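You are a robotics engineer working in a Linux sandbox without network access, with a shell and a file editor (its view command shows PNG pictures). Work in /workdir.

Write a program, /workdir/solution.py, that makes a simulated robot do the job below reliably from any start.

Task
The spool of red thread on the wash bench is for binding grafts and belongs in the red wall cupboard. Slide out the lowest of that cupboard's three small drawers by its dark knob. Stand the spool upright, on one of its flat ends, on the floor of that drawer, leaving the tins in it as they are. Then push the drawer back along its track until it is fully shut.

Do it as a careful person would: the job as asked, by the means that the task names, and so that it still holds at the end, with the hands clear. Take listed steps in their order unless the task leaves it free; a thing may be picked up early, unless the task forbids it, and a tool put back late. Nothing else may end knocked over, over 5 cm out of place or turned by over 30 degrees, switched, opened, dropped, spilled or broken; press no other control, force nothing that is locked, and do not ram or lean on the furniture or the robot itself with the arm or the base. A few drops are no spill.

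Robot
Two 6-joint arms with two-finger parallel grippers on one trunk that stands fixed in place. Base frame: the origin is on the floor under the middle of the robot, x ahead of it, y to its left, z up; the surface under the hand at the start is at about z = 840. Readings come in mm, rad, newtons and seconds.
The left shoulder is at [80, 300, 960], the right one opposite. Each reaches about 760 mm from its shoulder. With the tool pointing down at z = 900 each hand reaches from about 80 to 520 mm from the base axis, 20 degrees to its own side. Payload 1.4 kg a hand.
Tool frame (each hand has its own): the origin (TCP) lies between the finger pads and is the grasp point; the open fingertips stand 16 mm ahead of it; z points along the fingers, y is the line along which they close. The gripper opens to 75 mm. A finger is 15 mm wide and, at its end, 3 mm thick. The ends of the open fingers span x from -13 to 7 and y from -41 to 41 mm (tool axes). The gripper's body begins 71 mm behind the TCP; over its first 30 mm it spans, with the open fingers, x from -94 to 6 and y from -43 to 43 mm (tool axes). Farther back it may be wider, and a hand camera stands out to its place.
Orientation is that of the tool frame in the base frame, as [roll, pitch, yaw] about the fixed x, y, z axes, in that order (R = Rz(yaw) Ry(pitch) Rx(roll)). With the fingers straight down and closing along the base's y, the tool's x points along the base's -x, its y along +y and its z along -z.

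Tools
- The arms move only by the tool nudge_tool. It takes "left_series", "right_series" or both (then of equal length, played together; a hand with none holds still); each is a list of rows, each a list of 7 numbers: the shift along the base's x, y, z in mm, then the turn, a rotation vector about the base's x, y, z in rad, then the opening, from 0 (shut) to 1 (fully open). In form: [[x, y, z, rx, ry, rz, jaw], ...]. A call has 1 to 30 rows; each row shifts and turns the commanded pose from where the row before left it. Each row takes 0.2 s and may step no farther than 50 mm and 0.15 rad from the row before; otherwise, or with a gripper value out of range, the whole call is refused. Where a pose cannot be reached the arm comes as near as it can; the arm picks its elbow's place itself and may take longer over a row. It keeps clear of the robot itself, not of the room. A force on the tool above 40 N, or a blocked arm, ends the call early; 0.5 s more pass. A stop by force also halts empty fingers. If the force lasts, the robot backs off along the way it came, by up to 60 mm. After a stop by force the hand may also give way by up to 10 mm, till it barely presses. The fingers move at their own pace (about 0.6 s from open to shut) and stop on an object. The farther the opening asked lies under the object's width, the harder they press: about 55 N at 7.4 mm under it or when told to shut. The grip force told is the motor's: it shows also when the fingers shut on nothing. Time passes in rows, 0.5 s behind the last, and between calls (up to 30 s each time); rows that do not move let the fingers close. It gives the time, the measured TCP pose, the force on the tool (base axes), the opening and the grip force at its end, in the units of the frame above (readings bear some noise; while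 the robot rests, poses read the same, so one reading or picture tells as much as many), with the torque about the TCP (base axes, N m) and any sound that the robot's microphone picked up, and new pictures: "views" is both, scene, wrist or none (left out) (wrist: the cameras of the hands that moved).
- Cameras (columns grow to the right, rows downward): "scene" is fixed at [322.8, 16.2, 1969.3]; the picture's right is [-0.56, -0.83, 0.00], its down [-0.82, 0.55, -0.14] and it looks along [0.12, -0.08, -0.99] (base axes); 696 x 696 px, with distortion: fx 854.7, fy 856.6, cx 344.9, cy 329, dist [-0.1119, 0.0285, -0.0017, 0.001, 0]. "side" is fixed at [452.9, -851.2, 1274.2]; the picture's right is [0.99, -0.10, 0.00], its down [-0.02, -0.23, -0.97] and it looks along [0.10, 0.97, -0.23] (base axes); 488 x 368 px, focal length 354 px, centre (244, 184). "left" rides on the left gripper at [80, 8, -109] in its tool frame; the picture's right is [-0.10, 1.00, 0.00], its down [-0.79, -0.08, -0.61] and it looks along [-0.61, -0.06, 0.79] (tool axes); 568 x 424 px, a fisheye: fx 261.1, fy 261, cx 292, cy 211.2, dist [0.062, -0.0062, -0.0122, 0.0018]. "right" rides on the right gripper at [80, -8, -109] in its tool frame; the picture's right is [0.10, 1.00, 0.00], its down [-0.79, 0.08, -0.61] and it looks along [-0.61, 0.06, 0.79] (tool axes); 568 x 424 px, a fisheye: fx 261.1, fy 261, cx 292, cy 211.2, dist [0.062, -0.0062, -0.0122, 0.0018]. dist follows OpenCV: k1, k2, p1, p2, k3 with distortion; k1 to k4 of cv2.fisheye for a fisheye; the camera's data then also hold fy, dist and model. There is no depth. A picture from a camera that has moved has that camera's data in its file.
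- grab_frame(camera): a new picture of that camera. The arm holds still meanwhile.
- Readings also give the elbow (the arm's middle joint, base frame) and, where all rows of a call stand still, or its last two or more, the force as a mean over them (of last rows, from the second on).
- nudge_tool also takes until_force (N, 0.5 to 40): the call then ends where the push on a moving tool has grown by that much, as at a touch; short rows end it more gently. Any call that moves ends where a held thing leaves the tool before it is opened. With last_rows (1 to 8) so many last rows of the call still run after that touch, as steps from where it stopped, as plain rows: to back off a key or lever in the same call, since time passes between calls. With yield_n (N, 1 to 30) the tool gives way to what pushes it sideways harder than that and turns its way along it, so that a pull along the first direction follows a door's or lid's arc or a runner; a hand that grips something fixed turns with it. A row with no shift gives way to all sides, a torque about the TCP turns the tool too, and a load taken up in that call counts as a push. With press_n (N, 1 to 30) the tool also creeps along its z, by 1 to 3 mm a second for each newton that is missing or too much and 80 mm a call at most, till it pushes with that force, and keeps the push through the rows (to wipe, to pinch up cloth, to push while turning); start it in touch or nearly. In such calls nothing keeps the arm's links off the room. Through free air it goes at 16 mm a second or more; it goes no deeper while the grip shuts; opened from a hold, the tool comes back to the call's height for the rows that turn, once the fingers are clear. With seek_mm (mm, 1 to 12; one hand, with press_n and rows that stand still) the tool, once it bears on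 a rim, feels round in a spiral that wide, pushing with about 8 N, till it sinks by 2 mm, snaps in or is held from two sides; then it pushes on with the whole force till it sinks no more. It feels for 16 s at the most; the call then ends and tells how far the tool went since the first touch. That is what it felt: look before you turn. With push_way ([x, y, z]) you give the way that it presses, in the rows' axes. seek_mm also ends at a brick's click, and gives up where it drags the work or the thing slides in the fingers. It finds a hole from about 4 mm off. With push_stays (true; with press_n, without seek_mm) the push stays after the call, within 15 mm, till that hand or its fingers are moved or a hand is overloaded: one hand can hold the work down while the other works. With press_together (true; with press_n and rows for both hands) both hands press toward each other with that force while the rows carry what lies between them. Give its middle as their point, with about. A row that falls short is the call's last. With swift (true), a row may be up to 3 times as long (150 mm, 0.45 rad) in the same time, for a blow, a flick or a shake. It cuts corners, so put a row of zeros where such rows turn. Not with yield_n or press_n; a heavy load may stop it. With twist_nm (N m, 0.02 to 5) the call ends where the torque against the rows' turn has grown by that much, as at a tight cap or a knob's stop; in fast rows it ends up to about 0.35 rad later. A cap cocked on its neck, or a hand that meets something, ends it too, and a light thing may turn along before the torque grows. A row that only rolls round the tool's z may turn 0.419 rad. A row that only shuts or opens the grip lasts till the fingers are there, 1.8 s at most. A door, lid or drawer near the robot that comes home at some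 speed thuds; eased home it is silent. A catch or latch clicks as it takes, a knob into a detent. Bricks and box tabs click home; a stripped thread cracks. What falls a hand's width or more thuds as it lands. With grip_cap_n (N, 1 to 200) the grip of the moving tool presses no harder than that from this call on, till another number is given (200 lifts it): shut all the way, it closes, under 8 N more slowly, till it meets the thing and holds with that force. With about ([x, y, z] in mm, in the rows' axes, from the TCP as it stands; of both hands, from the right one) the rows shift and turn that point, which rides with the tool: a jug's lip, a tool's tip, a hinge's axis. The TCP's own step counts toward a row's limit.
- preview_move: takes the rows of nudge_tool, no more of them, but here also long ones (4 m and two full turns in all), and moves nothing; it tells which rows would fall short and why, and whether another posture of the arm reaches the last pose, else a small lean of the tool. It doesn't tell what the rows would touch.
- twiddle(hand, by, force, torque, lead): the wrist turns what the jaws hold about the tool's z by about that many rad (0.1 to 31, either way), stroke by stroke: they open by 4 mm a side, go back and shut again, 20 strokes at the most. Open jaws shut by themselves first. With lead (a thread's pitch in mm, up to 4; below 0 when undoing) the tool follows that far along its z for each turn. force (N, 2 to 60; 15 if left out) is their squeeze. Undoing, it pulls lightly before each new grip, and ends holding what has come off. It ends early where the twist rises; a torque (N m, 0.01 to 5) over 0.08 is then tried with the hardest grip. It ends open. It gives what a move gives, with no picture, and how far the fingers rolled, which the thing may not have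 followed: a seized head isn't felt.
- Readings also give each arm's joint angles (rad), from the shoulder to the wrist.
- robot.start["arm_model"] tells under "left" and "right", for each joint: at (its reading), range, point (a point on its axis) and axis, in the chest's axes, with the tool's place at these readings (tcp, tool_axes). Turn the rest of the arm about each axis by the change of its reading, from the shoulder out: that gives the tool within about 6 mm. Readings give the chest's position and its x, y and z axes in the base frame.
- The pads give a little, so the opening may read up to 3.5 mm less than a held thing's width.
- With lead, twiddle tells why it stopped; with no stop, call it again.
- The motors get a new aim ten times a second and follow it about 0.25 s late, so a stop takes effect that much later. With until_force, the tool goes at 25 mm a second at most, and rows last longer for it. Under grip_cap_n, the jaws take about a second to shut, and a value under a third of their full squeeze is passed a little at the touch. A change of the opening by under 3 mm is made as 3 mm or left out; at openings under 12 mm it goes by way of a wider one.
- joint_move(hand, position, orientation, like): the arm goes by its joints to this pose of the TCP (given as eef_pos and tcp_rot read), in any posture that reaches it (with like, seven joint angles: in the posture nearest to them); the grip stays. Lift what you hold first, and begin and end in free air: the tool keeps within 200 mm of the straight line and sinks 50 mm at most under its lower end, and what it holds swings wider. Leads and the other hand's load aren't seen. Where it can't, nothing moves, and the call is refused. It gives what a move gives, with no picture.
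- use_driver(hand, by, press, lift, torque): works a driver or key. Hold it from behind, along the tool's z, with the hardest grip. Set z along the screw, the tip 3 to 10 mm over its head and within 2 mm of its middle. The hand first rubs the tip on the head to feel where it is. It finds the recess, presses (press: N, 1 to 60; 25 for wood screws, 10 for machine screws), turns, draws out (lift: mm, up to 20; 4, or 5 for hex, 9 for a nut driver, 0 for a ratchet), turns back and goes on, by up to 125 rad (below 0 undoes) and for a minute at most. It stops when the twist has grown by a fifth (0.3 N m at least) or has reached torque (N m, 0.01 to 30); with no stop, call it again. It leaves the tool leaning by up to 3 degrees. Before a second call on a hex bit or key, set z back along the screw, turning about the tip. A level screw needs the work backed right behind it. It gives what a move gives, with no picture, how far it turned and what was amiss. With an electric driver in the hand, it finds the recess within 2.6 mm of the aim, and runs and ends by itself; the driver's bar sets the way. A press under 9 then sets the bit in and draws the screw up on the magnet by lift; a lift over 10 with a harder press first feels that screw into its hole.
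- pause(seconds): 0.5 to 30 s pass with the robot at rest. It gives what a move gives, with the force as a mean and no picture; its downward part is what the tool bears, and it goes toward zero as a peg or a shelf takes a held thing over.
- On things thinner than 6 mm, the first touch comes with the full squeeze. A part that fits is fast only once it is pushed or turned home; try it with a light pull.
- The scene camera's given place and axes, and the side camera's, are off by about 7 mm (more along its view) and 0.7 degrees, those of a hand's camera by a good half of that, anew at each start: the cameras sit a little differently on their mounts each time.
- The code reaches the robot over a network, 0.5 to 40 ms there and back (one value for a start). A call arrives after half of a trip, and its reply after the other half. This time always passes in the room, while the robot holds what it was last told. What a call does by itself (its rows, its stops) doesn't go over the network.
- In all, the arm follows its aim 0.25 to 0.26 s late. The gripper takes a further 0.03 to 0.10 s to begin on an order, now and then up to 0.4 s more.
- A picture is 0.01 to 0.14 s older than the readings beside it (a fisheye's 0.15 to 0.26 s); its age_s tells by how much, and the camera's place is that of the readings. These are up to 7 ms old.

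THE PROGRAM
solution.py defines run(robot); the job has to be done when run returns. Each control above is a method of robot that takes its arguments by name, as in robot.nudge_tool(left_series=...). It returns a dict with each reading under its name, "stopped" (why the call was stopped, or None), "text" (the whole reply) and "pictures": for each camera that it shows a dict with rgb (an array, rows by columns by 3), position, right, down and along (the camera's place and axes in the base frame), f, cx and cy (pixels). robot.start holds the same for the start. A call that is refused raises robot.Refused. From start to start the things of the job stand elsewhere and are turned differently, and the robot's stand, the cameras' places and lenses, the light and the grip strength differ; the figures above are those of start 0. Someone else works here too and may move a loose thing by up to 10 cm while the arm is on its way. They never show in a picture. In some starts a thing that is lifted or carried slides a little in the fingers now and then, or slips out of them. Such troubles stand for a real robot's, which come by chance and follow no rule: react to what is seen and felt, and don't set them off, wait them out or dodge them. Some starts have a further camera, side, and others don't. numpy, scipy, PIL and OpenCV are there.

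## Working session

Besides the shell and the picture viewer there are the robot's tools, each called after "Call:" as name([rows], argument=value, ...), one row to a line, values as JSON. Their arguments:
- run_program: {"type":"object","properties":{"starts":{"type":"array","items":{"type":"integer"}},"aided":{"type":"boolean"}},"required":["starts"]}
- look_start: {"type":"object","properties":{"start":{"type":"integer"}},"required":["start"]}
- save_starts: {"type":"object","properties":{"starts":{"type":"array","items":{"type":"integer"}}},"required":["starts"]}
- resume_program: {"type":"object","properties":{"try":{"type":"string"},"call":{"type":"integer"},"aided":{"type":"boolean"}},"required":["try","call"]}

Start 0 reads:
time_s: 0.0
left_eef_pos: [397.9, 297.7, 885.3]
left_tcp_rot: [-3.138, 0.003, 3.131]
left_contact_force: [0.4, 0.2, 0.7]
left_wrist_torque: [0.04, -0.01, 0.04]
left_finger_gap: 75.0
left_grip_force: 0.0
left_joint angles: [0.005, 0.468, 0.0, 1.627, 1.045, 1.567, -0.005]
left_elbow: [198.9, 299.0, 1196.0]
right_eef_pos: [397.7, -297.6, 884.5]
right_tcp_rot: [3.137, 0.001, -3.133]
right_contact_force: [0.1, 0.3, 0.7]
right_wrist_torque: [-0.02, 0.0, -0.02]
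right_finger_gap: 75.0
right_grip_force: 0.0
right_joint angles: [0.005, 0.468, 0.0, 1.628, 1.044, 1.566, -0.005]
right_elbow: [198.9, -299.0, 1196.0]
chest position: [0.1, 0.1, 959.9]
chest axes: [[1.0, 0.0, 0.0], [0.0, 1.0, 0.0], [0.0, 0.0, 1.0]]
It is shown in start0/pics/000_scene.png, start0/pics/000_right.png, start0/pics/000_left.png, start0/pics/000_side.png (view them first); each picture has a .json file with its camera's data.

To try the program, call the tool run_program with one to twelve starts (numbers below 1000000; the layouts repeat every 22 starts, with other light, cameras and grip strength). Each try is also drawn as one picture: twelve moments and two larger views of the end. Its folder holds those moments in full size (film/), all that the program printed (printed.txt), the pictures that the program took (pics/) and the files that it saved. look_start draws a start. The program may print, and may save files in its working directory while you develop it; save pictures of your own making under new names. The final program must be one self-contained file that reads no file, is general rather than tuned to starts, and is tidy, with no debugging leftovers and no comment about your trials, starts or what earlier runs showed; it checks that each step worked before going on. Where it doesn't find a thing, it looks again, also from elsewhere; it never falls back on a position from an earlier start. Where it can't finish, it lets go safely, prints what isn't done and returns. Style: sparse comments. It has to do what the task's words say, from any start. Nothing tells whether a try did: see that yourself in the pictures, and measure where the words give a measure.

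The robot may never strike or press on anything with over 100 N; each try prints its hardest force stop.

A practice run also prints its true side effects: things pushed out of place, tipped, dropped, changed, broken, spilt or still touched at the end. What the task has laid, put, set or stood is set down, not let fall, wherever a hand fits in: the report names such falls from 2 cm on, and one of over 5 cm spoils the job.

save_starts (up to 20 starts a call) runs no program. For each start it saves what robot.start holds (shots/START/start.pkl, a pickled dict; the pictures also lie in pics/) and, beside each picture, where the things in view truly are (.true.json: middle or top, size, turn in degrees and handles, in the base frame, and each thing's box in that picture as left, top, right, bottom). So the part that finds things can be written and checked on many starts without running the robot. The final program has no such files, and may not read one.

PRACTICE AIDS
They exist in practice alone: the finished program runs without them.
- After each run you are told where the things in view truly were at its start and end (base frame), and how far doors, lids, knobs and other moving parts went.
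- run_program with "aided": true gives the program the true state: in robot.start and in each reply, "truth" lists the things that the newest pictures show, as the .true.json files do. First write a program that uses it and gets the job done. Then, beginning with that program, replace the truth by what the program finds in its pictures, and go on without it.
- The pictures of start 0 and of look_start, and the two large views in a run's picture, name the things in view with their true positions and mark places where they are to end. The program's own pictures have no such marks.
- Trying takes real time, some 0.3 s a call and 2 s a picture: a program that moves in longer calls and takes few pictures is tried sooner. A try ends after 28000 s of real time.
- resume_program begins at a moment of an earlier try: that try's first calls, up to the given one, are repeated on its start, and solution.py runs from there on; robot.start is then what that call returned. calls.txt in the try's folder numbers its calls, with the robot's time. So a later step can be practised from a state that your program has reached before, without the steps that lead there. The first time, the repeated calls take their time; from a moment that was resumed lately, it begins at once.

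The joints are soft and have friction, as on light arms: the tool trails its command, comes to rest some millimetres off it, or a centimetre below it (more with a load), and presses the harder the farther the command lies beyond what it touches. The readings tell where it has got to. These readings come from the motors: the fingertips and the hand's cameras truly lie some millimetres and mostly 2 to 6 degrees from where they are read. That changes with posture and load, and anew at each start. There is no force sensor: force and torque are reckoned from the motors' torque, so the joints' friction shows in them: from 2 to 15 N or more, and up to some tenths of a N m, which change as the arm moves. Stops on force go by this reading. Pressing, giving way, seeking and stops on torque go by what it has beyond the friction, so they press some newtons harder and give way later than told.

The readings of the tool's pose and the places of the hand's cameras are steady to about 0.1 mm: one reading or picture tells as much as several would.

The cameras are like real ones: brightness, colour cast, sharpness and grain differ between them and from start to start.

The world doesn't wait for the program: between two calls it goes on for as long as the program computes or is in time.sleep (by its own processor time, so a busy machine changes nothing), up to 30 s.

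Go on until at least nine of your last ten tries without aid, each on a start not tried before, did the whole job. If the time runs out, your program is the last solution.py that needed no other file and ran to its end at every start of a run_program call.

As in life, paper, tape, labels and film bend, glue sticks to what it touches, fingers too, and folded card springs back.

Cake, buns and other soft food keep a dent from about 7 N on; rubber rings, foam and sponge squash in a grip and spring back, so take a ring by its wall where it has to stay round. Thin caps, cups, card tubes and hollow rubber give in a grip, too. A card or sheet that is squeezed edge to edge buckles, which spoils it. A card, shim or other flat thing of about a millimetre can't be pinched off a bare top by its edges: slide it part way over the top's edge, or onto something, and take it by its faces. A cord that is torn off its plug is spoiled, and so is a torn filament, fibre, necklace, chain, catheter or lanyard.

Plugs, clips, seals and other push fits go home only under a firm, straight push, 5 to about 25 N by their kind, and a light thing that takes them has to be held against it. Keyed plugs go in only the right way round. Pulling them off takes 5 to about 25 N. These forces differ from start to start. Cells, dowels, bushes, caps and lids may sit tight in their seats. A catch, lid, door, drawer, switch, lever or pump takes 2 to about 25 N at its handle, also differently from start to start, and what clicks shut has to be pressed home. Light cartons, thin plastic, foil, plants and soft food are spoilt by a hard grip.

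```bash
cd /workdir; ls -laR . | head -60; cat start0/pics/*.json | head -200; nproc; free -g; python3 -V; pip list 2>/dev/null
```

```text
.:
total 16
drwxr-xr-x  4 agent agent 4096 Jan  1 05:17 .
drwxr-xr-x 22 root  root  4096 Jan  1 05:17 ..
drwxr-xr-x  2 agent agent 4096 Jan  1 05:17 pics
drwxr-xr-x  3 agent agent 4096 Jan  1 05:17 start0

./pics:
total 8
drwxr-xr-x 2 agent agent 4096 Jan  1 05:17 .
drwxr-xr-x 4 agent agent 4096 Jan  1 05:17 ..

./start0:
total 12
drwxr-xr-x 3 agent agent 4096 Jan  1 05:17 .
drwxr-xr-x 4 agent agent 4096 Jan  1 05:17 ..
drwxr-xr-x 2 agent agent 4096 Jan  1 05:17 pics

./start0/pics:
total 1648
drwxr-xr-x 2 agent agent   4096 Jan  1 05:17 .
drwxr-xr-x 3 agent agent   4096 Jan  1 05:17 ..
-rw-r--r-- 1 agent agent    273 Jan  1  1970 000_left.json
-rw-r--r-- 1 agent agent 355368 Jan  1  1970 000_left.png
-rw-r--r-- 1 agent agent    272 Jan  1  1970 000_right.json
-rw-r--r-- 1 agent agent 310861 Jan  1  1970 000_right.png
-rw-r--r-- 1 agent agent    274 Jan  1  1970 000_scene.json
-rw-r--r-- 1 agent agent 706837 Jan  1  1970 000_scene.png
-rw-r--r-- 1 agent agent    197 Jan  1  1970 000_side.json
-rw-r--r-- 1 agent agent 282965 Jan  1  1970 000_side.png
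{"position": [318.3, 306.8, 993.9], "right": [0.1073, 0.9942, -0.0048], "down": [0.7849, -0.0818, 0.6143], "along": [0.6102, -0.0697, -0.7891], "f": 261.1, "cx": 292.0, "cy": 211.2, "fy": 261.0, "dist": [0.062, -0.0062, -0.0122, 0.0018], "model": "fisheye", "age_s": 0.206}{"position": [317.8, -306.3, 993.8], "right": [-0.1075, 0.9942, 0.0041], "down": [0.7856, 0.0823, 0.6132], "along": [0.6094, 0.0692, -0.7898], "f": 261.1, "cx": 292.0, "cy": 211.2, "fy": 261.0, "dist": [0.062, -0.0062, -0.0122, 0.0018], "model": "fisheye", "age_s": 0.207}{"position": [322.8, 16.2, 1969.3], "right": [-0.5551, -0.8318, 0.0], "down": [-0.8236, 0.5497, -0.1397], "along": [0.1162, -0.0775, -0.9902], "f": 854.7, "cx": 344.9, "cy": 329.0, "fy": 856.6, "dist": [-0.1119, 0.0285, -0.0017, 0.001, 0], "model": "radial", "age_s": 0.106}{"position": [452.9, -851.2, 1274.2], "right": [0.9945, -0.1044, 0.0], "down": [-0.0242, -0.2309, -0.9727], "along": [0.1015, 0.9674, -0.2322], "f": 354.3, "cx": 244.0, "cy": 184.0, "age_s": 0.066}2
               total        used        free      shared  buff/cache   available
Mem:               3           0           3           0           0           3
Swap:              0           0           0
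Python 3.13.15
```

View /workdir/start0/pics/000_scene.png

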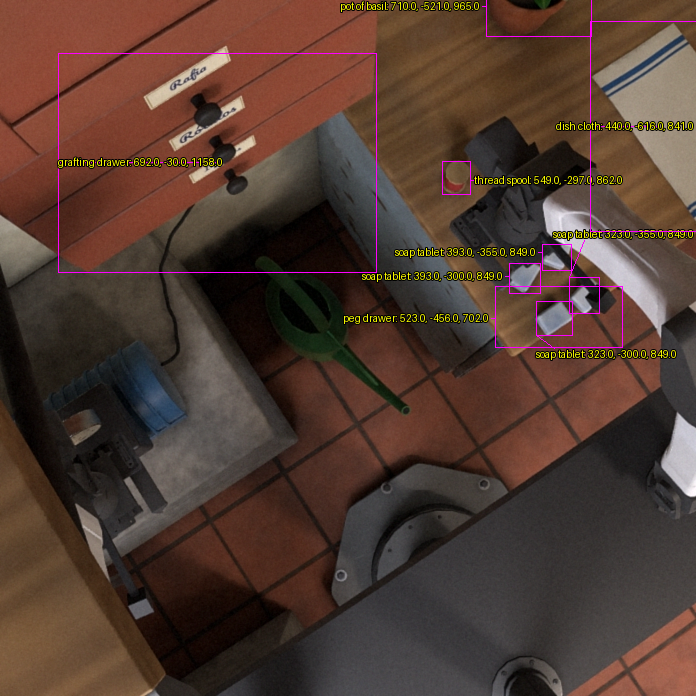

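View /workdir/start0/pics/000_right.png

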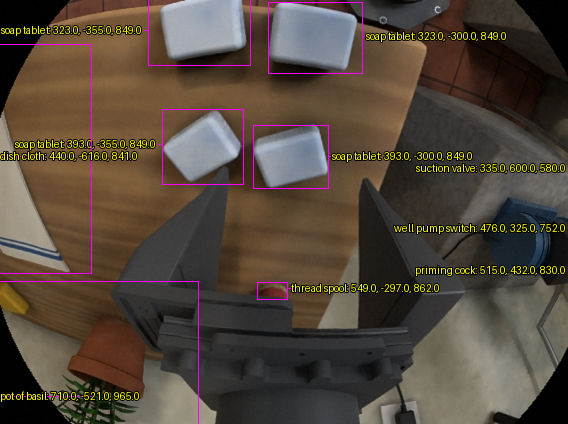

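View /workdir/start0/pics/000_left.png

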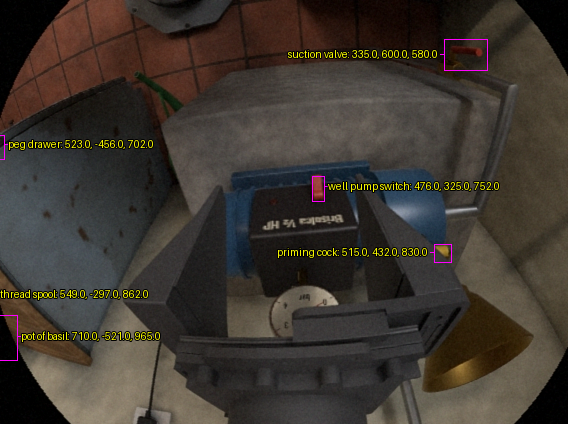

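View /workdir/start0/pics/000_side.png

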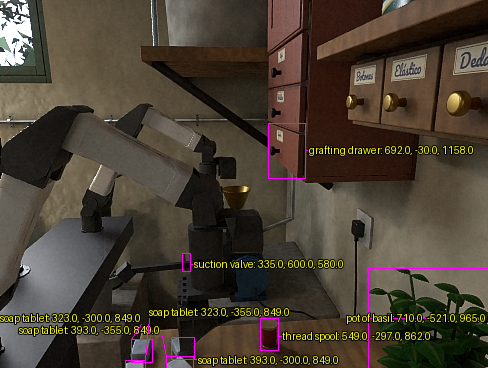

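Call:
save_starts(starts=[0,1,2,3,4,5,6,7,8,9,10,11,12,13,14,15,16,17,18,19])

```text
shots/0: start.pkl, pics/000_scene.true.json, pics/000_right.true.json, pics/000_left.true.json, pics/000_side.true.json
shots/1: start.pkl, pics/000_scene.true.json, pics/000_right.true.json, pics/000_left.true.json, pics/000_side.true.json
shots/2: start.pkl, pics/000_scene.true.json, pics/000_right.true.json, pics/000_left.true.json, pics/000_side.true.json
shots/3: start.pkl, pics/000_scene.true.json, pics/000_right.true.json, pics/000_left.true.json, pics/000_side.true.json
shots/4: start.pkl, pics/000_scene.true.json, pics/000_right.true.json, pics/000_left.true.json, pics/000_side.true.json
shots/5: start.pkl, pics/000_scene.true.json, pics/000_right.true.json, pics/000_left.true.json, pics/000_side.true.json
shots/6: start.pkl, pics/000_scene.true.json, pics/000_right.true.json, pics/000_left.true.json, pics/000_side.true.json
shots/7: start.pkl, pics/000_scene.true.json, pics/000_right.true.json, pics/000_left.true.json, pics/000_side.true.json
shots/8: start.pkl, pics/000_scene.true.json, pics/000_right.true.json, pics/000_left.true.json, pics/000_side.true.json
shots/9: start.pkl, pics/000_scene.true.json, pics/000_right.true.json, pics/000_left.true.json, pics/000_side.true.json
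shots/10: start.pkl, pics/000_scene.true.json, pics/000_right.true.json, pics/000_left.true.json, pics/000_side.true.json
shots/11: start.pkl, pics/000_scene.true.json, pics/000_right.true.json, pics/000_left.true.json, pics/000_side.true.json
shots/12: start.pkl, pics/000_scene.true.json, pics/000_right.true.json, pics/000_left.true.json, pics/000_side.true.json
shots/13: start.pkl, pics/000_scene.true.json, pics/000_right.true.json, pics/000_left.true.json, pics/000_side.true.json
shots/14: start.pkl, pics/000_scene.true.json, pics/000_right.true.json, pics/000_left.true.json, pics/000_side.true.json
shots/15: start.pkl, pics/000_scene.true.json, pics/000_right.true.json, pics/000_left.true.json, pics/000_side.true.json
shots/16: start.pkl, pics/000_scene.true.json, pics/000_right.true.json, pics/000_left.true.json, pics/000_side.true.json
shots/17: start.pkl, pics/000_scene.true.json, pics/000_right.true.json, pics/000_left.true.json, pics/000_side.true.json
shots/18: start.pkl, pics/000_scene.true.json, pics/000_right.true.json, pics/000_left.true.json, pics/000_side.true.json
shots/19: start.pkl, pics/000_scene.true.json, pics/000_right.true.json, pics/000_left.true.json, pics/000_side.true.json
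```

```bash
cd /workdir; ls -R shots/0 shots/1; cat shots/0/pics/000_scene.true.json; echo; python3 -c "
import pickle
s=pickle.load(open('shots/0/start.pkl','rb'))
for k,v in s.items():
    if k=='pictures':
        for c,p in v.items(): print(c,{a:(b.shape if hasattr(b,'shape') else b) for a,b in p.items()})
    else: print(k,':',v)
"
```

```text
shots/0:
pics
start.pkl

shots/0/pics:
000_left.json
000_left.png
000_left.true.json
000_right.json
000_right.png
000_right.true.json
000_scene.json
000_scene.png
000_scene.true.json
000_side.json
000_side.png
000_side.true.json

shots/1:
pics
start.pkl

shots/1/pics:
000_left.json
000_left.png
000_left.true.json
000_right.json
000_right.png
000_right.true.json
000_scene.json
000_scene.png
000_scene.true.json
000_side.json
000_side.png
000_side.true.json
{"time_s": 0.0, "things": [{"name": "grafting drawer", "centre": [692.0, -30.0, 1158.0], "handles": [[598.0, -30.0, 1157.0]], "moves": "slides", "axis": [-1.0, 0.0, 0.0], "now": 0.0, "shut_open": [0.0, 158.0], "box": [58, 53, 376, 272]}, {"name": "thread spool", "centre": [549.0, -297.0, 862.0], "size": [32.0, 30.0, 44.0], "yaw": 16.0, "tilt": 0, "foot_top_z": [840.0, 884.0], "box": [442, 161, 470, 194]}, {"name": "soap tablet", "centre": [393.0, -300.0, 849.0], "size": [40.0, 30.0, 18.0], "yaw": -66.0, "tilt": 0, "foot_top_z": [840.0, 858.0], "box": [509, 263, 540, 293]}, {"name": "soap tablet", "centre": [393.0, -355.0, 849.0], "size": [40.0, 30.0, 18.0], "yaw": -54.0, "tilt": 0, "foot_top_z": [840.0, 858.0], "box": [542, 244, 571, 270]}, {"name": "soap tablet", "centre": [323.0, -300.0, 849.0], "size": [40.0, 30.0, 18.0], "yaw": -90.0, "tilt": 0, "foot_top_z": [840.0, 858.0], "box": [536, 301, 572, 335]}, {"name": "soap tablet", "centre": [323.0, -355.0, 849.0], "size": [40.0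, 30.0, 18.0], "yaw": -78.0, "tilt": 0, "foot_top_z": [840.0, 858.0], "box": [569, 277, 599, 313]}, {"name": "well pump switch", "centre": [476.0, 325.0, 752.0], "handles": [[465.0, 325.0, 746.0]], "moves": "turns", "axis": [0.0, 1.0, 0.0], "pivot": [481.0, 325.0, 755.0], "now": -30.0, "shut_open": [-30.0, 30.0]}, {"name": "priming cock", "centre": [515.0, 432.0, 830.0], "handles": [[511.0, 418.0, 830.0]], "moves": "turns", "axis": [-1.0, 0.0, 0.0], "pivot": [550.0, 450.0, 830.0], "now": -0.0, "shut_open": [0.0, 90.0]}, {"name": "peg drawer", "centre": [523.0, -456.0, 702.0], "handles": [[308.0, -456.0, 725.0]], "moves": "slides", "axis": [-1.0, 0.0, 0.0], "now": 0.0, "shut_open": [0.0, 360.0], "box": [495, 286, 622, 347]}, {"name": "dish cloth", "centre": [440.0, -616.0, 841.0], "corners": [[572.0, -696.0, 841.0], [570.0, -547.0, 841.0], [308.0, -544.0, 841.0], [311.0, -694.0, 841.0]], "top_z": 843.0, "own_corners": [[308.0, -544.0, 841.0], [309.0, -548.0, 843.0], [569.0, -548.0, 843.0], [570.0, -547.0, 841.0]], "lies_open": 0.53, "box": [590, 21, 722, 231]}, {"name": "pot of basil", "centre": [710.0, -521.0, 965.0], "size": [160.0, 160.0, 250.0], "yaw": -90.0, "tilt": 0, "foot_top_z": [840.0, 1090.0], "box": [486, -49, 591, 36]}, {"name": "suction valve", "centre": [335.0, 600.0, 580.0], "handles": [[331.0, 600.0, 599.0]], "moves": "turns", "axis": [-1.0, 0.0, 0.0], "pivot": [370.0, 600.0, 550.0], "now": 90.0, "shut_open": [0.0, 90.0]}]}
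stopped : None
text : time_s: 0.0
left_eef_pos: [397.9, 297.7, 885.3]
left_tcp_rot: [-3.138, 0.003, 3.131]
left_contact_force: [0.4, 0.2, 0.7]
left_wrist_torque: [0.04, -0.01, 0.04]
left_finger_gap: 75.0
left_grip_force: 0.0
left_joint angles: [0.005, 0.468, 0.0, 1.627, 1.045, 1.567, -0.005]
left_elbow: [198.9, 299.0, 1196.0]
right_eef_pos: [397.7, -297.6, 884.5]
right_tcp_rot: [3.137, 0.001, -3.133]
right_contact_force: [0.1, 0.3, 0.7]
right_wrist_torque: [-0.02, 0.0, -0.02]
right_finger_gap: 75.0
right_grip_force: 0.0
right_joint angles: [0.005, 0.468, 0.0, 1.628, 1.044, 1.566, -0.005]
right_elbow: [198.9, -299.0, 1196.0]
chest position: [0.1, 0.1, 959.9]
chest axes: [[1.0, 0.0, 0.0], [0.0, 1.0, 0.0], [0.0, 0.0, 1.0]]
time_s : 0.0
left_eef_pos : [397.9, 297.7, 885.3]
left_tcp_rot : [-3.138, 0.003, 3.131]
left_contact_force : [0.4, 0.2, 0.7]
left_wrist_torque : [0.04, -0.01, 0.04]
left_finger_gap : 75.0
left_grip_force : 0.0
left_joint angles : [0.005, 0.468, 0.0, 1.627, 1.045, 1.567, -0.005]
left_elbow : [198.9, 299.0, 1196.0]
right_eef_pos : [397.7, -297.6, 884.5]
right_tcp_rot : [3.137, 0.001, -3.133]
right_contact_force : [0.1, 0.3, 0.7]
right_wrist_torque : [-0.02, 0.0, -0.02]
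right_finger_gap : 75.0
right_grip_force : 0.0
right_joint angles : [0.005, 0.468, 0.0, 1.628, 1.044, 1.566, -0.005]
right_elbow : [198.9, -299.0, 1196.0]
chest position : [0.1, 0.1, 959.9]
chest axes : [[1.0, 0.0, 0.0], [0.0, 1.0, 0.0], [0.0, 0.0, 1.0]]
scene {'position': (3,), 'right': (3,), 'down': (3,), 'along': (3,), 'f': 854.7, 'cx': 344.9, 'cy': 329.0, 'fy': 856.6, 'dist': (5,), 'model': 'radial', 'age_s': 0.106, 'rgb': (696, 696, 3)}
right {'position': (3,), 'right': (3,), 'down': (3,), 'along': (3,), 'f': 261.1, 'cx': 292.0, 'cy': 211.2, 'fy': 261.0, 'dist': (4,), 'model': 'fisheye', 'age_s': 0.207, 'rgb': (424, 568, 3)}
left {'position': (3,), 'right': (3,), 'down': (3,), 'along': (3,), 'f': 261.1, 'cx': 292.0, 'cy': 211.2, 'fy': 261.0, 'dist': (4,), 'model': 'fisheye', 'age_s': 0.206, 'rgb': (424, 568, 3)}
side {'position': (3,), 'right': (3,), 'down': (3,), 'along': (3,), 'f': 354.3, 'cx': 244.0, 'cy': 184.0, 'age_s': 0.066, 'rgb': (368, 488, 3)}
arm_model : {'left': {'at': [0.00576, 0.46722, 0.0, 1.62577, 1.04545, 1.56678, -0.00471], 'range': [[-2.58309, 3.01942], [-1.53589, 2.05949], [0.0, 0.0], [0.03491, 3.05433], [-1.53589, 1.53589], [0.03491, 3.10669], [-2.05949, 2.05949]], 'point': [[60.0, 300.0, -40.9], [80.0, 299.9, 0.0], [80.0, 299.9, 0.0], [198.9, 299.2, 235.7], [441.2, 297.8, 165.5], [480.9, 297.6, 91.6], [441.5, 297.7, 56.2]], 'axis': [[0.0, 0.0, -1.0], [0.0058, 1.0, 0.0], [0.0, 0.0, 0.0], [0.0058, 1.0, 0.0], [0.0058, 1.0, 0.0], [1.0, -0.0058, 0.0031], [-0.0031, 0.0041, 1.0]], 'slides': [False, False, False, False, False, False, False], 'tcp': [397.9, 297.6, -74.9], 'tool_axes': [[-0.9999, 0.0106, -0.0031], [0.0106, 0.9999, -0.0041], [0.0031, -0.0041, -1.0]]}, 'right': {'at': [0.00489, 0.46775, 0.0, 1.62752, 1.04441, 1.56539, -0.00454], 'range': [[-2.58309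, 3.01942], [-1.53589, 2.05949], [0.0, 0.0], [0.03491, 3.05433], [-1.53589, 1.53589], [0.03491, 3.10669], [-2.05949, 2.05949]], 'point': [[60.0, -300.0, -40.9], [80.0, -299.9, 0.0], [80.0, -299.9, 0.0], [199.0, -299.3, 235.6], [441.1, -298.1, 164.9], [480.8, -297.9, 91.0], [441.3, -297.9, 55.6]], 'axis': [[0.0, 0.0, 1.0], [-0.005, 1.0, 0.0], [0.0, 0.0, 0.0], [-0.005, 1.0, 0.0], [-0.005, 1.0, 0.0], [-1.0, -0.005, -0.0018], [0.0018, 0.0054, -1.0]], 'slides': [False, False, False, False, False, False, False], 'tcp': [397.6, -297.6, -75.5], 'tool_axes': [[-1.0, -0.0094, -0.0018], [-0.0095, 0.9999, 0.0053], [0.0018, 0.0054, -1.0]]}}
```

Call:
save_starts(starts=[20,21,22,23,24,25,26,27,28,29,30,31,32,33,34,35,36,37,38,39])

```text
shots/20: start.pkl, pics/000_scene.true.json, pics/000_right.true.json, pics/000_left.true.json, pics/000_side.true.json
shots/21: start.pkl, pics/000_scene.true.json, pics/000_right.true.json, pics/000_left.true.json, pics/000_side.true.json
shots/22: start.pkl, pics/000_scene.true.json, pics/000_right.true.json, pics/000_left.true.json, pics/000_side.true.json
shots/23: start.pkl, pics/000_scene.true.json, pics/000_right.true.json, pics/000_left.true.json, pics/000_side.true.json
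shots/24: start.pkl, pics/000_scene.true.json, pics/000_right.true.json, pics/000_left.true.json, pics/000_side.true.json
shots/25: start.pkl, pics/000_scene.true.json, pics/000_right.true.json, pics/000_left.true.json, pics/000_side.true.json
shots/26: start.pkl, pics/000_scene.true.json, pics/000_right.true.json, pics/000_left.true.json, pics/000_side.true.json
shots/27: start.pkl, pics/000_scene.true.json, pics/000_right.true.json, pics/000_left.true.json, pics/000_side.true.json
shots/28: start.pkl, pics/000_scene.true.json, pics/000_right.true.json, pics/000_left.true.json, pics/000_side.true.json
shots/29: start.pkl, pics/000_scene.true.json, pics/000_right.true.json, pics/000_left.true.json, pics/000_side.true.json
shots/30: start.pkl, pics/000_scene.true.json, pics/000_right.true.json, pics/000_left.true.json, pics/000_side.true.json
shots/31: start.pkl, pics/000_scene.true.json, pics/000_right.true.json, pics/000_left.true.json, pics/000_side.true.json
shots/32: start.pkl, pics/000_scene.true.json, pics/000_right.true.json, pics/000_left.true.json, pics/000_side.true.json
shots/33: start.pkl, pics/000_scene.true.json, pics/000_right.true.json, pics/000_left.true.json, pics/000_side.true.json
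shots/34: start.pkl, pics/000_scene.true.json, pics/000_right.true.json, pics/000_left.true.json, pics/000_side.true.json
shots/35: start.pkl, pics/000_scene.true.json, pics/000_right.true.json, pics/000_left.true.json, pics/000_side.true.json
shots/36: start.pkl, pics/000_scene.true.json, pics/000_right.true.json, pics/000_left.true.json, pics/000_side.true.json
shots/37: start.pkl, pics/000_scene.true.json, pics/000_right.true.json, pics/000_left.true.json, pics/000_side.true.json
shots/38: start.pkl, pics/000_scene.true.json, pics/000_right.true.json, pics/000_left.true.json, pics/000_side.true.json
shots/39: start.pkl, pics/000_scene.true.json, pics/000_right.true.json, pics/000_left.true.json, pics/000_side.true.json
```

```bash
cd /workdir; cat > summ.py <<'E'
import json,pickle,glob,numpy as np
for s in range(40):
    st=pickle.load(open(f'shots/{s}/start.pkl','rb'))
    T={}
    for f in glob.glob(f'shots/{s}/pics/*.true.json'):
        for t in json.load(open(f))['things']:
            T.setdefault(t['name'],t)
    d=T.get('grafting drawer');p=T.get('thread spool')
    print(s,d['centre'],d['handles'],d['axis'],d['shut_open'],d['now'],'|',p['centre'],p['size'],p['tilt'],p['foot_top_z'],list(st['pictures']),st['right_eef_pos'])
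print(set(T))
E
python3 summ.py
```

```text
0 [692.0, -30.0, 1158.0] [[598.0, -30.0, 1157.0]] [-1.0, 0.0, 0.0] [0.0, 158.0] 0.0 | [549.0, -297.0, 862.0] [32.0, 30.0, 44.0] 0 [840.0, 884.0] ['scene', 'right', 'left', 'side'] [397.7, -297.6, 884.5]
1 [692.0, 20.0, 1158.0] [[598.0, 20.0, 1157.0]] [-1.0, 0.0, 0.0] [0.0, 158.0] 0.0 | [658.0, -311.0, 862.0] [32.0, 30.0, 44.0] 0 [840.0, 884.0] ['scene', 'right', 'left', 'side'] [398.5, -298.3, 884.4]
2 [692.0, 20.0, 1158.0] [[598.0, 20.0, 1157.0]] [-1.0, 0.0, 0.0] [0.0, 158.0] 0.0 | [645.0, -303.0, 862.0] [32.0, 30.0, 44.0] 0 [840.0, 884.0] ['scene', 'right', 'left', 'side'] [396.9, -299.6, 884.1]
3 [692.0, 20.0, 1158.0] [[598.0, 20.0, 1157.0]] [-1.0, 0.0, 0.0] [0.0, 158.0] 0.0 | [590.0, -206.0, 862.0] [32.0, 30.0, 44.0] 0 [840.0, 884.0] ['scene', 'right', 'left', 'side'] [397.6, -299.8, 884.0]
4 [692.0, 20.0, 1158.0] [[598.0, 20.0, 1157.0]] [-1.0, 0.0, 0.0] [0.0, 158.0] 0.0 | [679.0, -305.0, 862.0] [32.0, 30.0, 44.0] 0 [840.0, 884.0] ['scene', 'right', 'left', 'side'] [397.7, -297.9, 884.3]
5 [692.0, 20.0, 1158.0] [[598.0, 20.0, 1157.0]] [-1.0, 0.0, 0.0] [0.0, 158.0] 0.0 | [536.0, -266.0, 862.0] [32.0, 30.0, 44.0] 0 [840.0, 884.0] ['scene', 'right', 'left', 'side'] [398.5, -297.8, 884.3]
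6 [692.0, 20.0, 1158.0] [[598.0, 20.0, 1157.0]] [-1.0, 0.0, 0.0] [0.0, 158.0] 0.0 | [476.0, -237.0, 862.0] [32.0, 30.0, 44.0] 0 [840.0, 884.0] ['scene', 'right', 'left', 'side'] [397.1, -297.5, 884.5]
7 [692.0, 20.0, 1158.0] [[598.0, 20.0, 1157.0]] [-1.0, 0.0, 0.0] [0.0, 158.0] 0.0 | [682.0, -296.0, 862.0] [32.0, 30.0, 44.0] 0 [840.0, 884.0] ['scene', 'right', 'left', 'side'] [397.7, -299.6, 883.5]
8 [692.0, 20.0, 1158.0] [[598.0, 20.0, 1157.0]] [-1.0, 0.0, 0.0] [0.0, 158.0] 0.0 | [727.0, -216.0, 862.0] [32.0, 30.0, 44.0] 0 [840.0, 884.0] ['scene', 'right', 'left', 'side'] [397.6, -300.4, 884.5]
9 [692.0, 20.0, 1158.0] [[598.0, 20.0, 1157.0]] [-1.0, 0.0, 0.0] [0.0, 158.0] 0.0 | [625.0, -248.0, 862.0] [32.0, 30.0, 44.0] 0 [840.0, 884.0] ['scene', 'right', 'left', 'side'] [399.4, -302.4, 884.7]
10 [742.0, -30.0, 1158.0] [[648.0, -30.0, 1157.0]] [-1.0, 0.0, 0.0] [0.0, 158.0] 0.0 | [637.0, -320.0, 862.0] [32.0, 30.0, 44.0] 0 [840.0, 884.0] ['scene', 'right', 'left', 'side'] [397.4, -297.2, 884.3]
11 [742.0, -30.0, 1158.0] [[648.0, -30.0, 1157.0]] [-1.0, 0.0, 0.0] [0.0, 158.0] 0.0 | [584.0, -263.0, 862.0] [32.0, 30.0, 44.0] 0 [840.0, 884.0] ['scene', 'right', 'left', 'side'] [397.1, -302.0, 884.3]
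12 [692.0, 20.0, 1158.0] [[598.0, 20.0, 1157.0]] [-1.0, 0.0, 0.0] [0.0, 158.0] 0.0 | [602.0, -219.0, 862.0] [32.0, 30.0, 44.0] 0 [840.0, 884.0] ['scene', 'right', 'left', 'side'] [397.4, -302.6, 884.3]
13 [692.0, -30.0, 1158.0] [[598.0, -30.0, 1157.0]] [-1.0, 0.0, 0.0] [0.0, 158.0] 0.0 | [779.0, -279.0, 862.0] [32.0, 30.0, 44.0] 0 [840.0, 884.0] ['scene', 'right', 'left', 'side'] [398.0, -303.4, 884.6]
14 [692.0, 20.0, 1158.0] [[598.0, 20.0, 1157.0]] [-1.0, 0.0, 0.0] [0.0, 158.0] 0.0 | [617.0, -254.0, 862.0] [32.0, 30.0, 44.0] 0 [840.0, 884.0] ['scene', 'right', 'left', 'side'] [398.7, -297.3, 884.6]
15 [692.0, 20.0, 1158.0] [[598.0, 20.0, 1157.0]] [-1.0, 0.0, 0.0] [0.0, 158.0] 0.0 | [668.0, -288.0, 862.0] [32.0, 30.0, 44.0] 0 [840.0, 884.0] ['scene', 'right', 'left', 'side'] [397.9, -302.6, 884.4]
16 [692.0, 20.0, 1158.0] [[598.0, 20.0, 1157.0]] [-1.0, 0.0, 0.0] [0.0, 158.0] 0.0 | [518.0, -217.0, 862.0] [32.0, 30.0, 44.0] 0 [840.0, 884.0] ['scene', 'right', 'left', 'side'] [397.3, -303.1, 884.5]
17 [742.0, 20.0, 1158.0] [[648.0, 20.0, 1157.0]] [-1.0, 0.0, 0.0] [0.0, 158.0] 0.0 | [750.0, -241.0, 862.0] [32.0, 30.0, 44.0] 0 [840.0, 884.0] ['scene', 'right', 'left', 'side'] [399.6, -299.3, 884.4]
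18 [742.0, -30.0, 1158.0] [[648.0, -30.0, 1157.0]] [-1.0, 0.0, 0.0] [0.0, 158.0] 0.0 | [657.0, -292.0, 862.0] [32.0, 30.0, 44.0] 0 [840.0, 884.0] ['scene', 'right', 'left', 'side'] [398.0, -297.6, 884.3]
19 [742.0, 20.0, 1158.0] [[648.0, 20.0, 1157.0]] [-1.0, 0.0, 0.0] [0.0, 158.0] 0.0 | [760.0, -250.0, 862.0] [32.0, 30.0, 44.0] 0 [840.0, 884.0] ['scene', 'right', 'left', 'side'] [397.7, -297.3, 883.7]
20 [692.0, 20.0, 1158.0] [[598.0, 20.0, 1157.0]] [-1.0, 0.0, 0.0] [0.0, 158.0] 0.0 | [713.0, -324.0, 862.0] [32.0, 30.0, 44.0] 0 [840.0, 884.0] ['scene', 'right', 'left', 'side'] [398.8, -296.9, 885.2]
21 [692.0, -30.0, 1158.0] [[598.0, -30.0, 1157.0]] [-1.0, 0.0, 0.0] [0.0, 158.0] 0.0 | [578.0, -300.0, 862.0] [32.0, 30.0, 44.0] 0 [840.0, 884.0] ['scene', 'right', 'left', 'side'] [393.4, -297.5, 884.1]
22 [692.0, -30.0, 1158.0] [[598.0, -30.0, 1157.0]] [-1.0, 0.0, 0.0] [0.0, 158.0] 0.0 | [549.0, -297.0, 862.0] [32.0, 30.0, 44.0] 0 [840.0, 884.0] ['scene', 'right', 'left', 'side'] [397.8, -297.5, 884.7]
23 [692.0, 20.0, 1158.0] [[598.0, 20.0, 1157.0]] [-1.0, 0.0, 0.0] [0.0, 158.0] 0.0 | [658.0, -311.0, 862.0] [32.0, 30.0, 44.0] 0 [840.0, 884.0] ['scene', 'right', 'left', 'side'] [398.9, -300.8, 885.1]
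24 [692.0, 20.0, 1158.0] [[598.0, 20.0, 1157.0]] [-1.0, 0.0, 0.0] [0.0, 158.0] 0.0 | [645.0, -303.0, 862.0] [32.0, 30.0, 44.0] 0 [840.0, 884.0] ['scene', 'right', 'left', 'side'] [396.7, -297.1, 884.1]
25 [692.0, 20.0, 1158.0] [[598.0, 20.0, 1157.0]] [-1.0, 0.0, 0.0] [0.0, 158.0] 0.0 | [590.0, -206.0, 862.0] [32.0, 30.0, 44.0] 0 [840.0, 884.0] ['scene', 'right', 'left', 'side'] [398.0, -299.4, 885.3]
26 [692.0, 20.0, 1158.0] [[598.0, 20.0, 1157.0]] [-1.0, 0.0, 0.0] [0.0, 158.0] 0.0 | [679.0, -305.0, 862.0] [32.0, 30.0, 44.0] 0 [840.0, 884.0] ['scene', 'right', 'left', 'side'] [397.6, -301.2, 884.9]
27 [692.0, 20.0, 1158.0] [[598.0, 20.0, 1157.0]] [-1.0, 0.0, 0.0] [0.0, 158.0] 0.0 | [536.0, -266.0, 862.0] [32.0, 30.0, 44.0] 0 [840.0, 884.0] ['scene', 'right', 'left', 'side'] [398.5, -300.3, 884.2]
28 [692.0, 20.0, 1158.0] [[598.0, 20.0, 1157.0]] [-1.0, 0.0, 0.0] [0.0, 158.0] 0.0 | [476.0, -237.0, 862.0] [32.0, 30.0, 44.0] 0 [840.0, 884.0] ['scene', 'right', 'left', 'side'] [397.0, -297.6, 884.4]
29 [692.0, 20.0, 1158.0] [[598.0, 20.0, 1157.0]] [-1.0, 0.0, 0.0] [0.0, 158.0] 0.0 | [682.0, -296.0, 862.0] [32.0, 30.0, 44.0] 0 [840.0, 884.0] ['scene', 'right', 'left', 'side'] [398.5, -300.8, 884.4]
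30 [692.0, 20.0, 1158.0] [[598.0, 20.0, 1157.0]] [-1.0, 0.0, 0.0] [0.0, 158.0] 0.0 | [727.0, -216.0, 862.0] [32.0, 30.0, 44.0] 0 [840.0, 884.0] ['scene', 'right', 'left', 'side'] [397.8, -302.8, 884.4]
31 [692.0, 20.0, 1158.0] [[598.0, 20.0, 1157.0]] [-1.0, 0.0, 0.0] [0.0, 158.0] 0.0 | [625.0, -248.0, 862.0] [32.0, 30.0, 44.0] 0 [840.0, 884.0] ['scene', 'right', 'left', 'side'] [399.4, -302.5, 884.7]
32 [742.0, -30.0, 1158.0] [[648.0, -30.0, 1157.0]] [-1.0, 0.0, 0.0] [0.0, 158.0] 0.0 | [637.0, -320.0, 862.0] [32.0, 30.0, 44.0] 0 [840.0, 884.0] ['scene', 'right', 'left', 'side'] [397.6, -300.6, 884.4]
33 [742.0, -30.0, 1158.0] [[648.0, -30.0, 1157.0]] [-1.0, 0.0, 0.0] [0.0, 158.0] 0.0 | [584.0, -263.0, 862.0] [32.0, 30.0, 44.0] 0 [840.0, 884.0] ['scene', 'right', 'left', 'side'] [397.2, -297.4, 884.3]
34 [692.0, 20.0, 1158.0] [[598.0, 20.0, 1157.0]] [-1.0, 0.0, 0.0] [0.0, 158.0] 0.0 | [602.0, -219.0, 862.0] [32.0, 30.0, 44.0] 0 [840.0, 884.0] ['scene', 'right', 'left', 'side'] [397.1, -300.4, 884.3]
35 [692.0, -30.0, 1158.0] [[598.0, -30.0, 1157.0]] [-1.0, 0.0, 0.0] [0.0, 158.0] 0.0 | [779.0, -279.0, 862.0] [32.0, 30.0, 44.0] 0 [840.0, 884.0] ['scene', 'right', 'left', 'side'] [397.8, -300.3, 884.5]
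36 [692.0, 20.0, 1158.0] [[598.0, 20.0, 1157.0]] [-1.0, 0.0, 0.0] [0.0, 158.0] 0.0 | [617.0, -254.0, 862.0] [32.0, 30.0, 44.0] 0 [840.0, 884.0] ['scene', 'right', 'left', 'side'] [398.6, -296.9, 884.5]
37 [692.0, 20.0, 1158.0] [[598.0, 20.0, 1157.0]] [-1.0, 0.0, 0.0] [0.0, 158.0] 0.0 | [668.0, -288.0, 862.0] [32.0, 30.0, 44.0] 0 [840.0, 884.0] ['scene', 'right', 'left', 'side'] [397.9, -303.1, 884.7]
38 [692.0, 20.0, 1158.0] [[598.0, 20.0, 1157.0]] [-1.0, 0.0, 0.0] [0.0, 158.0] 0.0 | [518.0, -217.0, 862.0] [32.0, 30.0, 44.0] 0 [840.0, 884.0] ['scene', 'right', 'left', 'side'] [397.4, -303.0, 884.5]
39 [742.0, 20.0, 1158.0] [[648.0, 20.0, 1157.0]] [-1.0, 0.0, 0.0] [0.0, 158.0] 0.0 | [750.0, -241.0, 862.0] [32.0, 30.0, 44.0] 0 [840.0, 884.0] ['scene', 'right', 'left', 'side'] [399.6, -302.1, 884.4]
{'pot of basil', 'dish cloth', 'soap tablet', 'hand pump lever', 'grafting drawer', 'thread spool', 'well pump switch', 'peg drawer', 'priming cock'}
```

```bash
cd /workdir; mkdir -p tmp; python3 -c "
import pickle,cv2,numpy as np
for name,rng in (('a',range(0,12)),('b',range(12,24))):
    ims=[cv2.putText(cv2.resize(pickle.load(open(f'shots/{s}/start.pkl','rb'))['pictures']['scene']['rgb'][:,:,::-1].copy(),(480,480)),str(s),(10,30),0,1,(0,255,255),2) for s in rng]
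    cv2.imwrite(f'tmp/m{name}.png',np.vstack([np.hstack(ims[i:i+4]) for i in (0,4,8)]))
"
```

```text
(no output)
```

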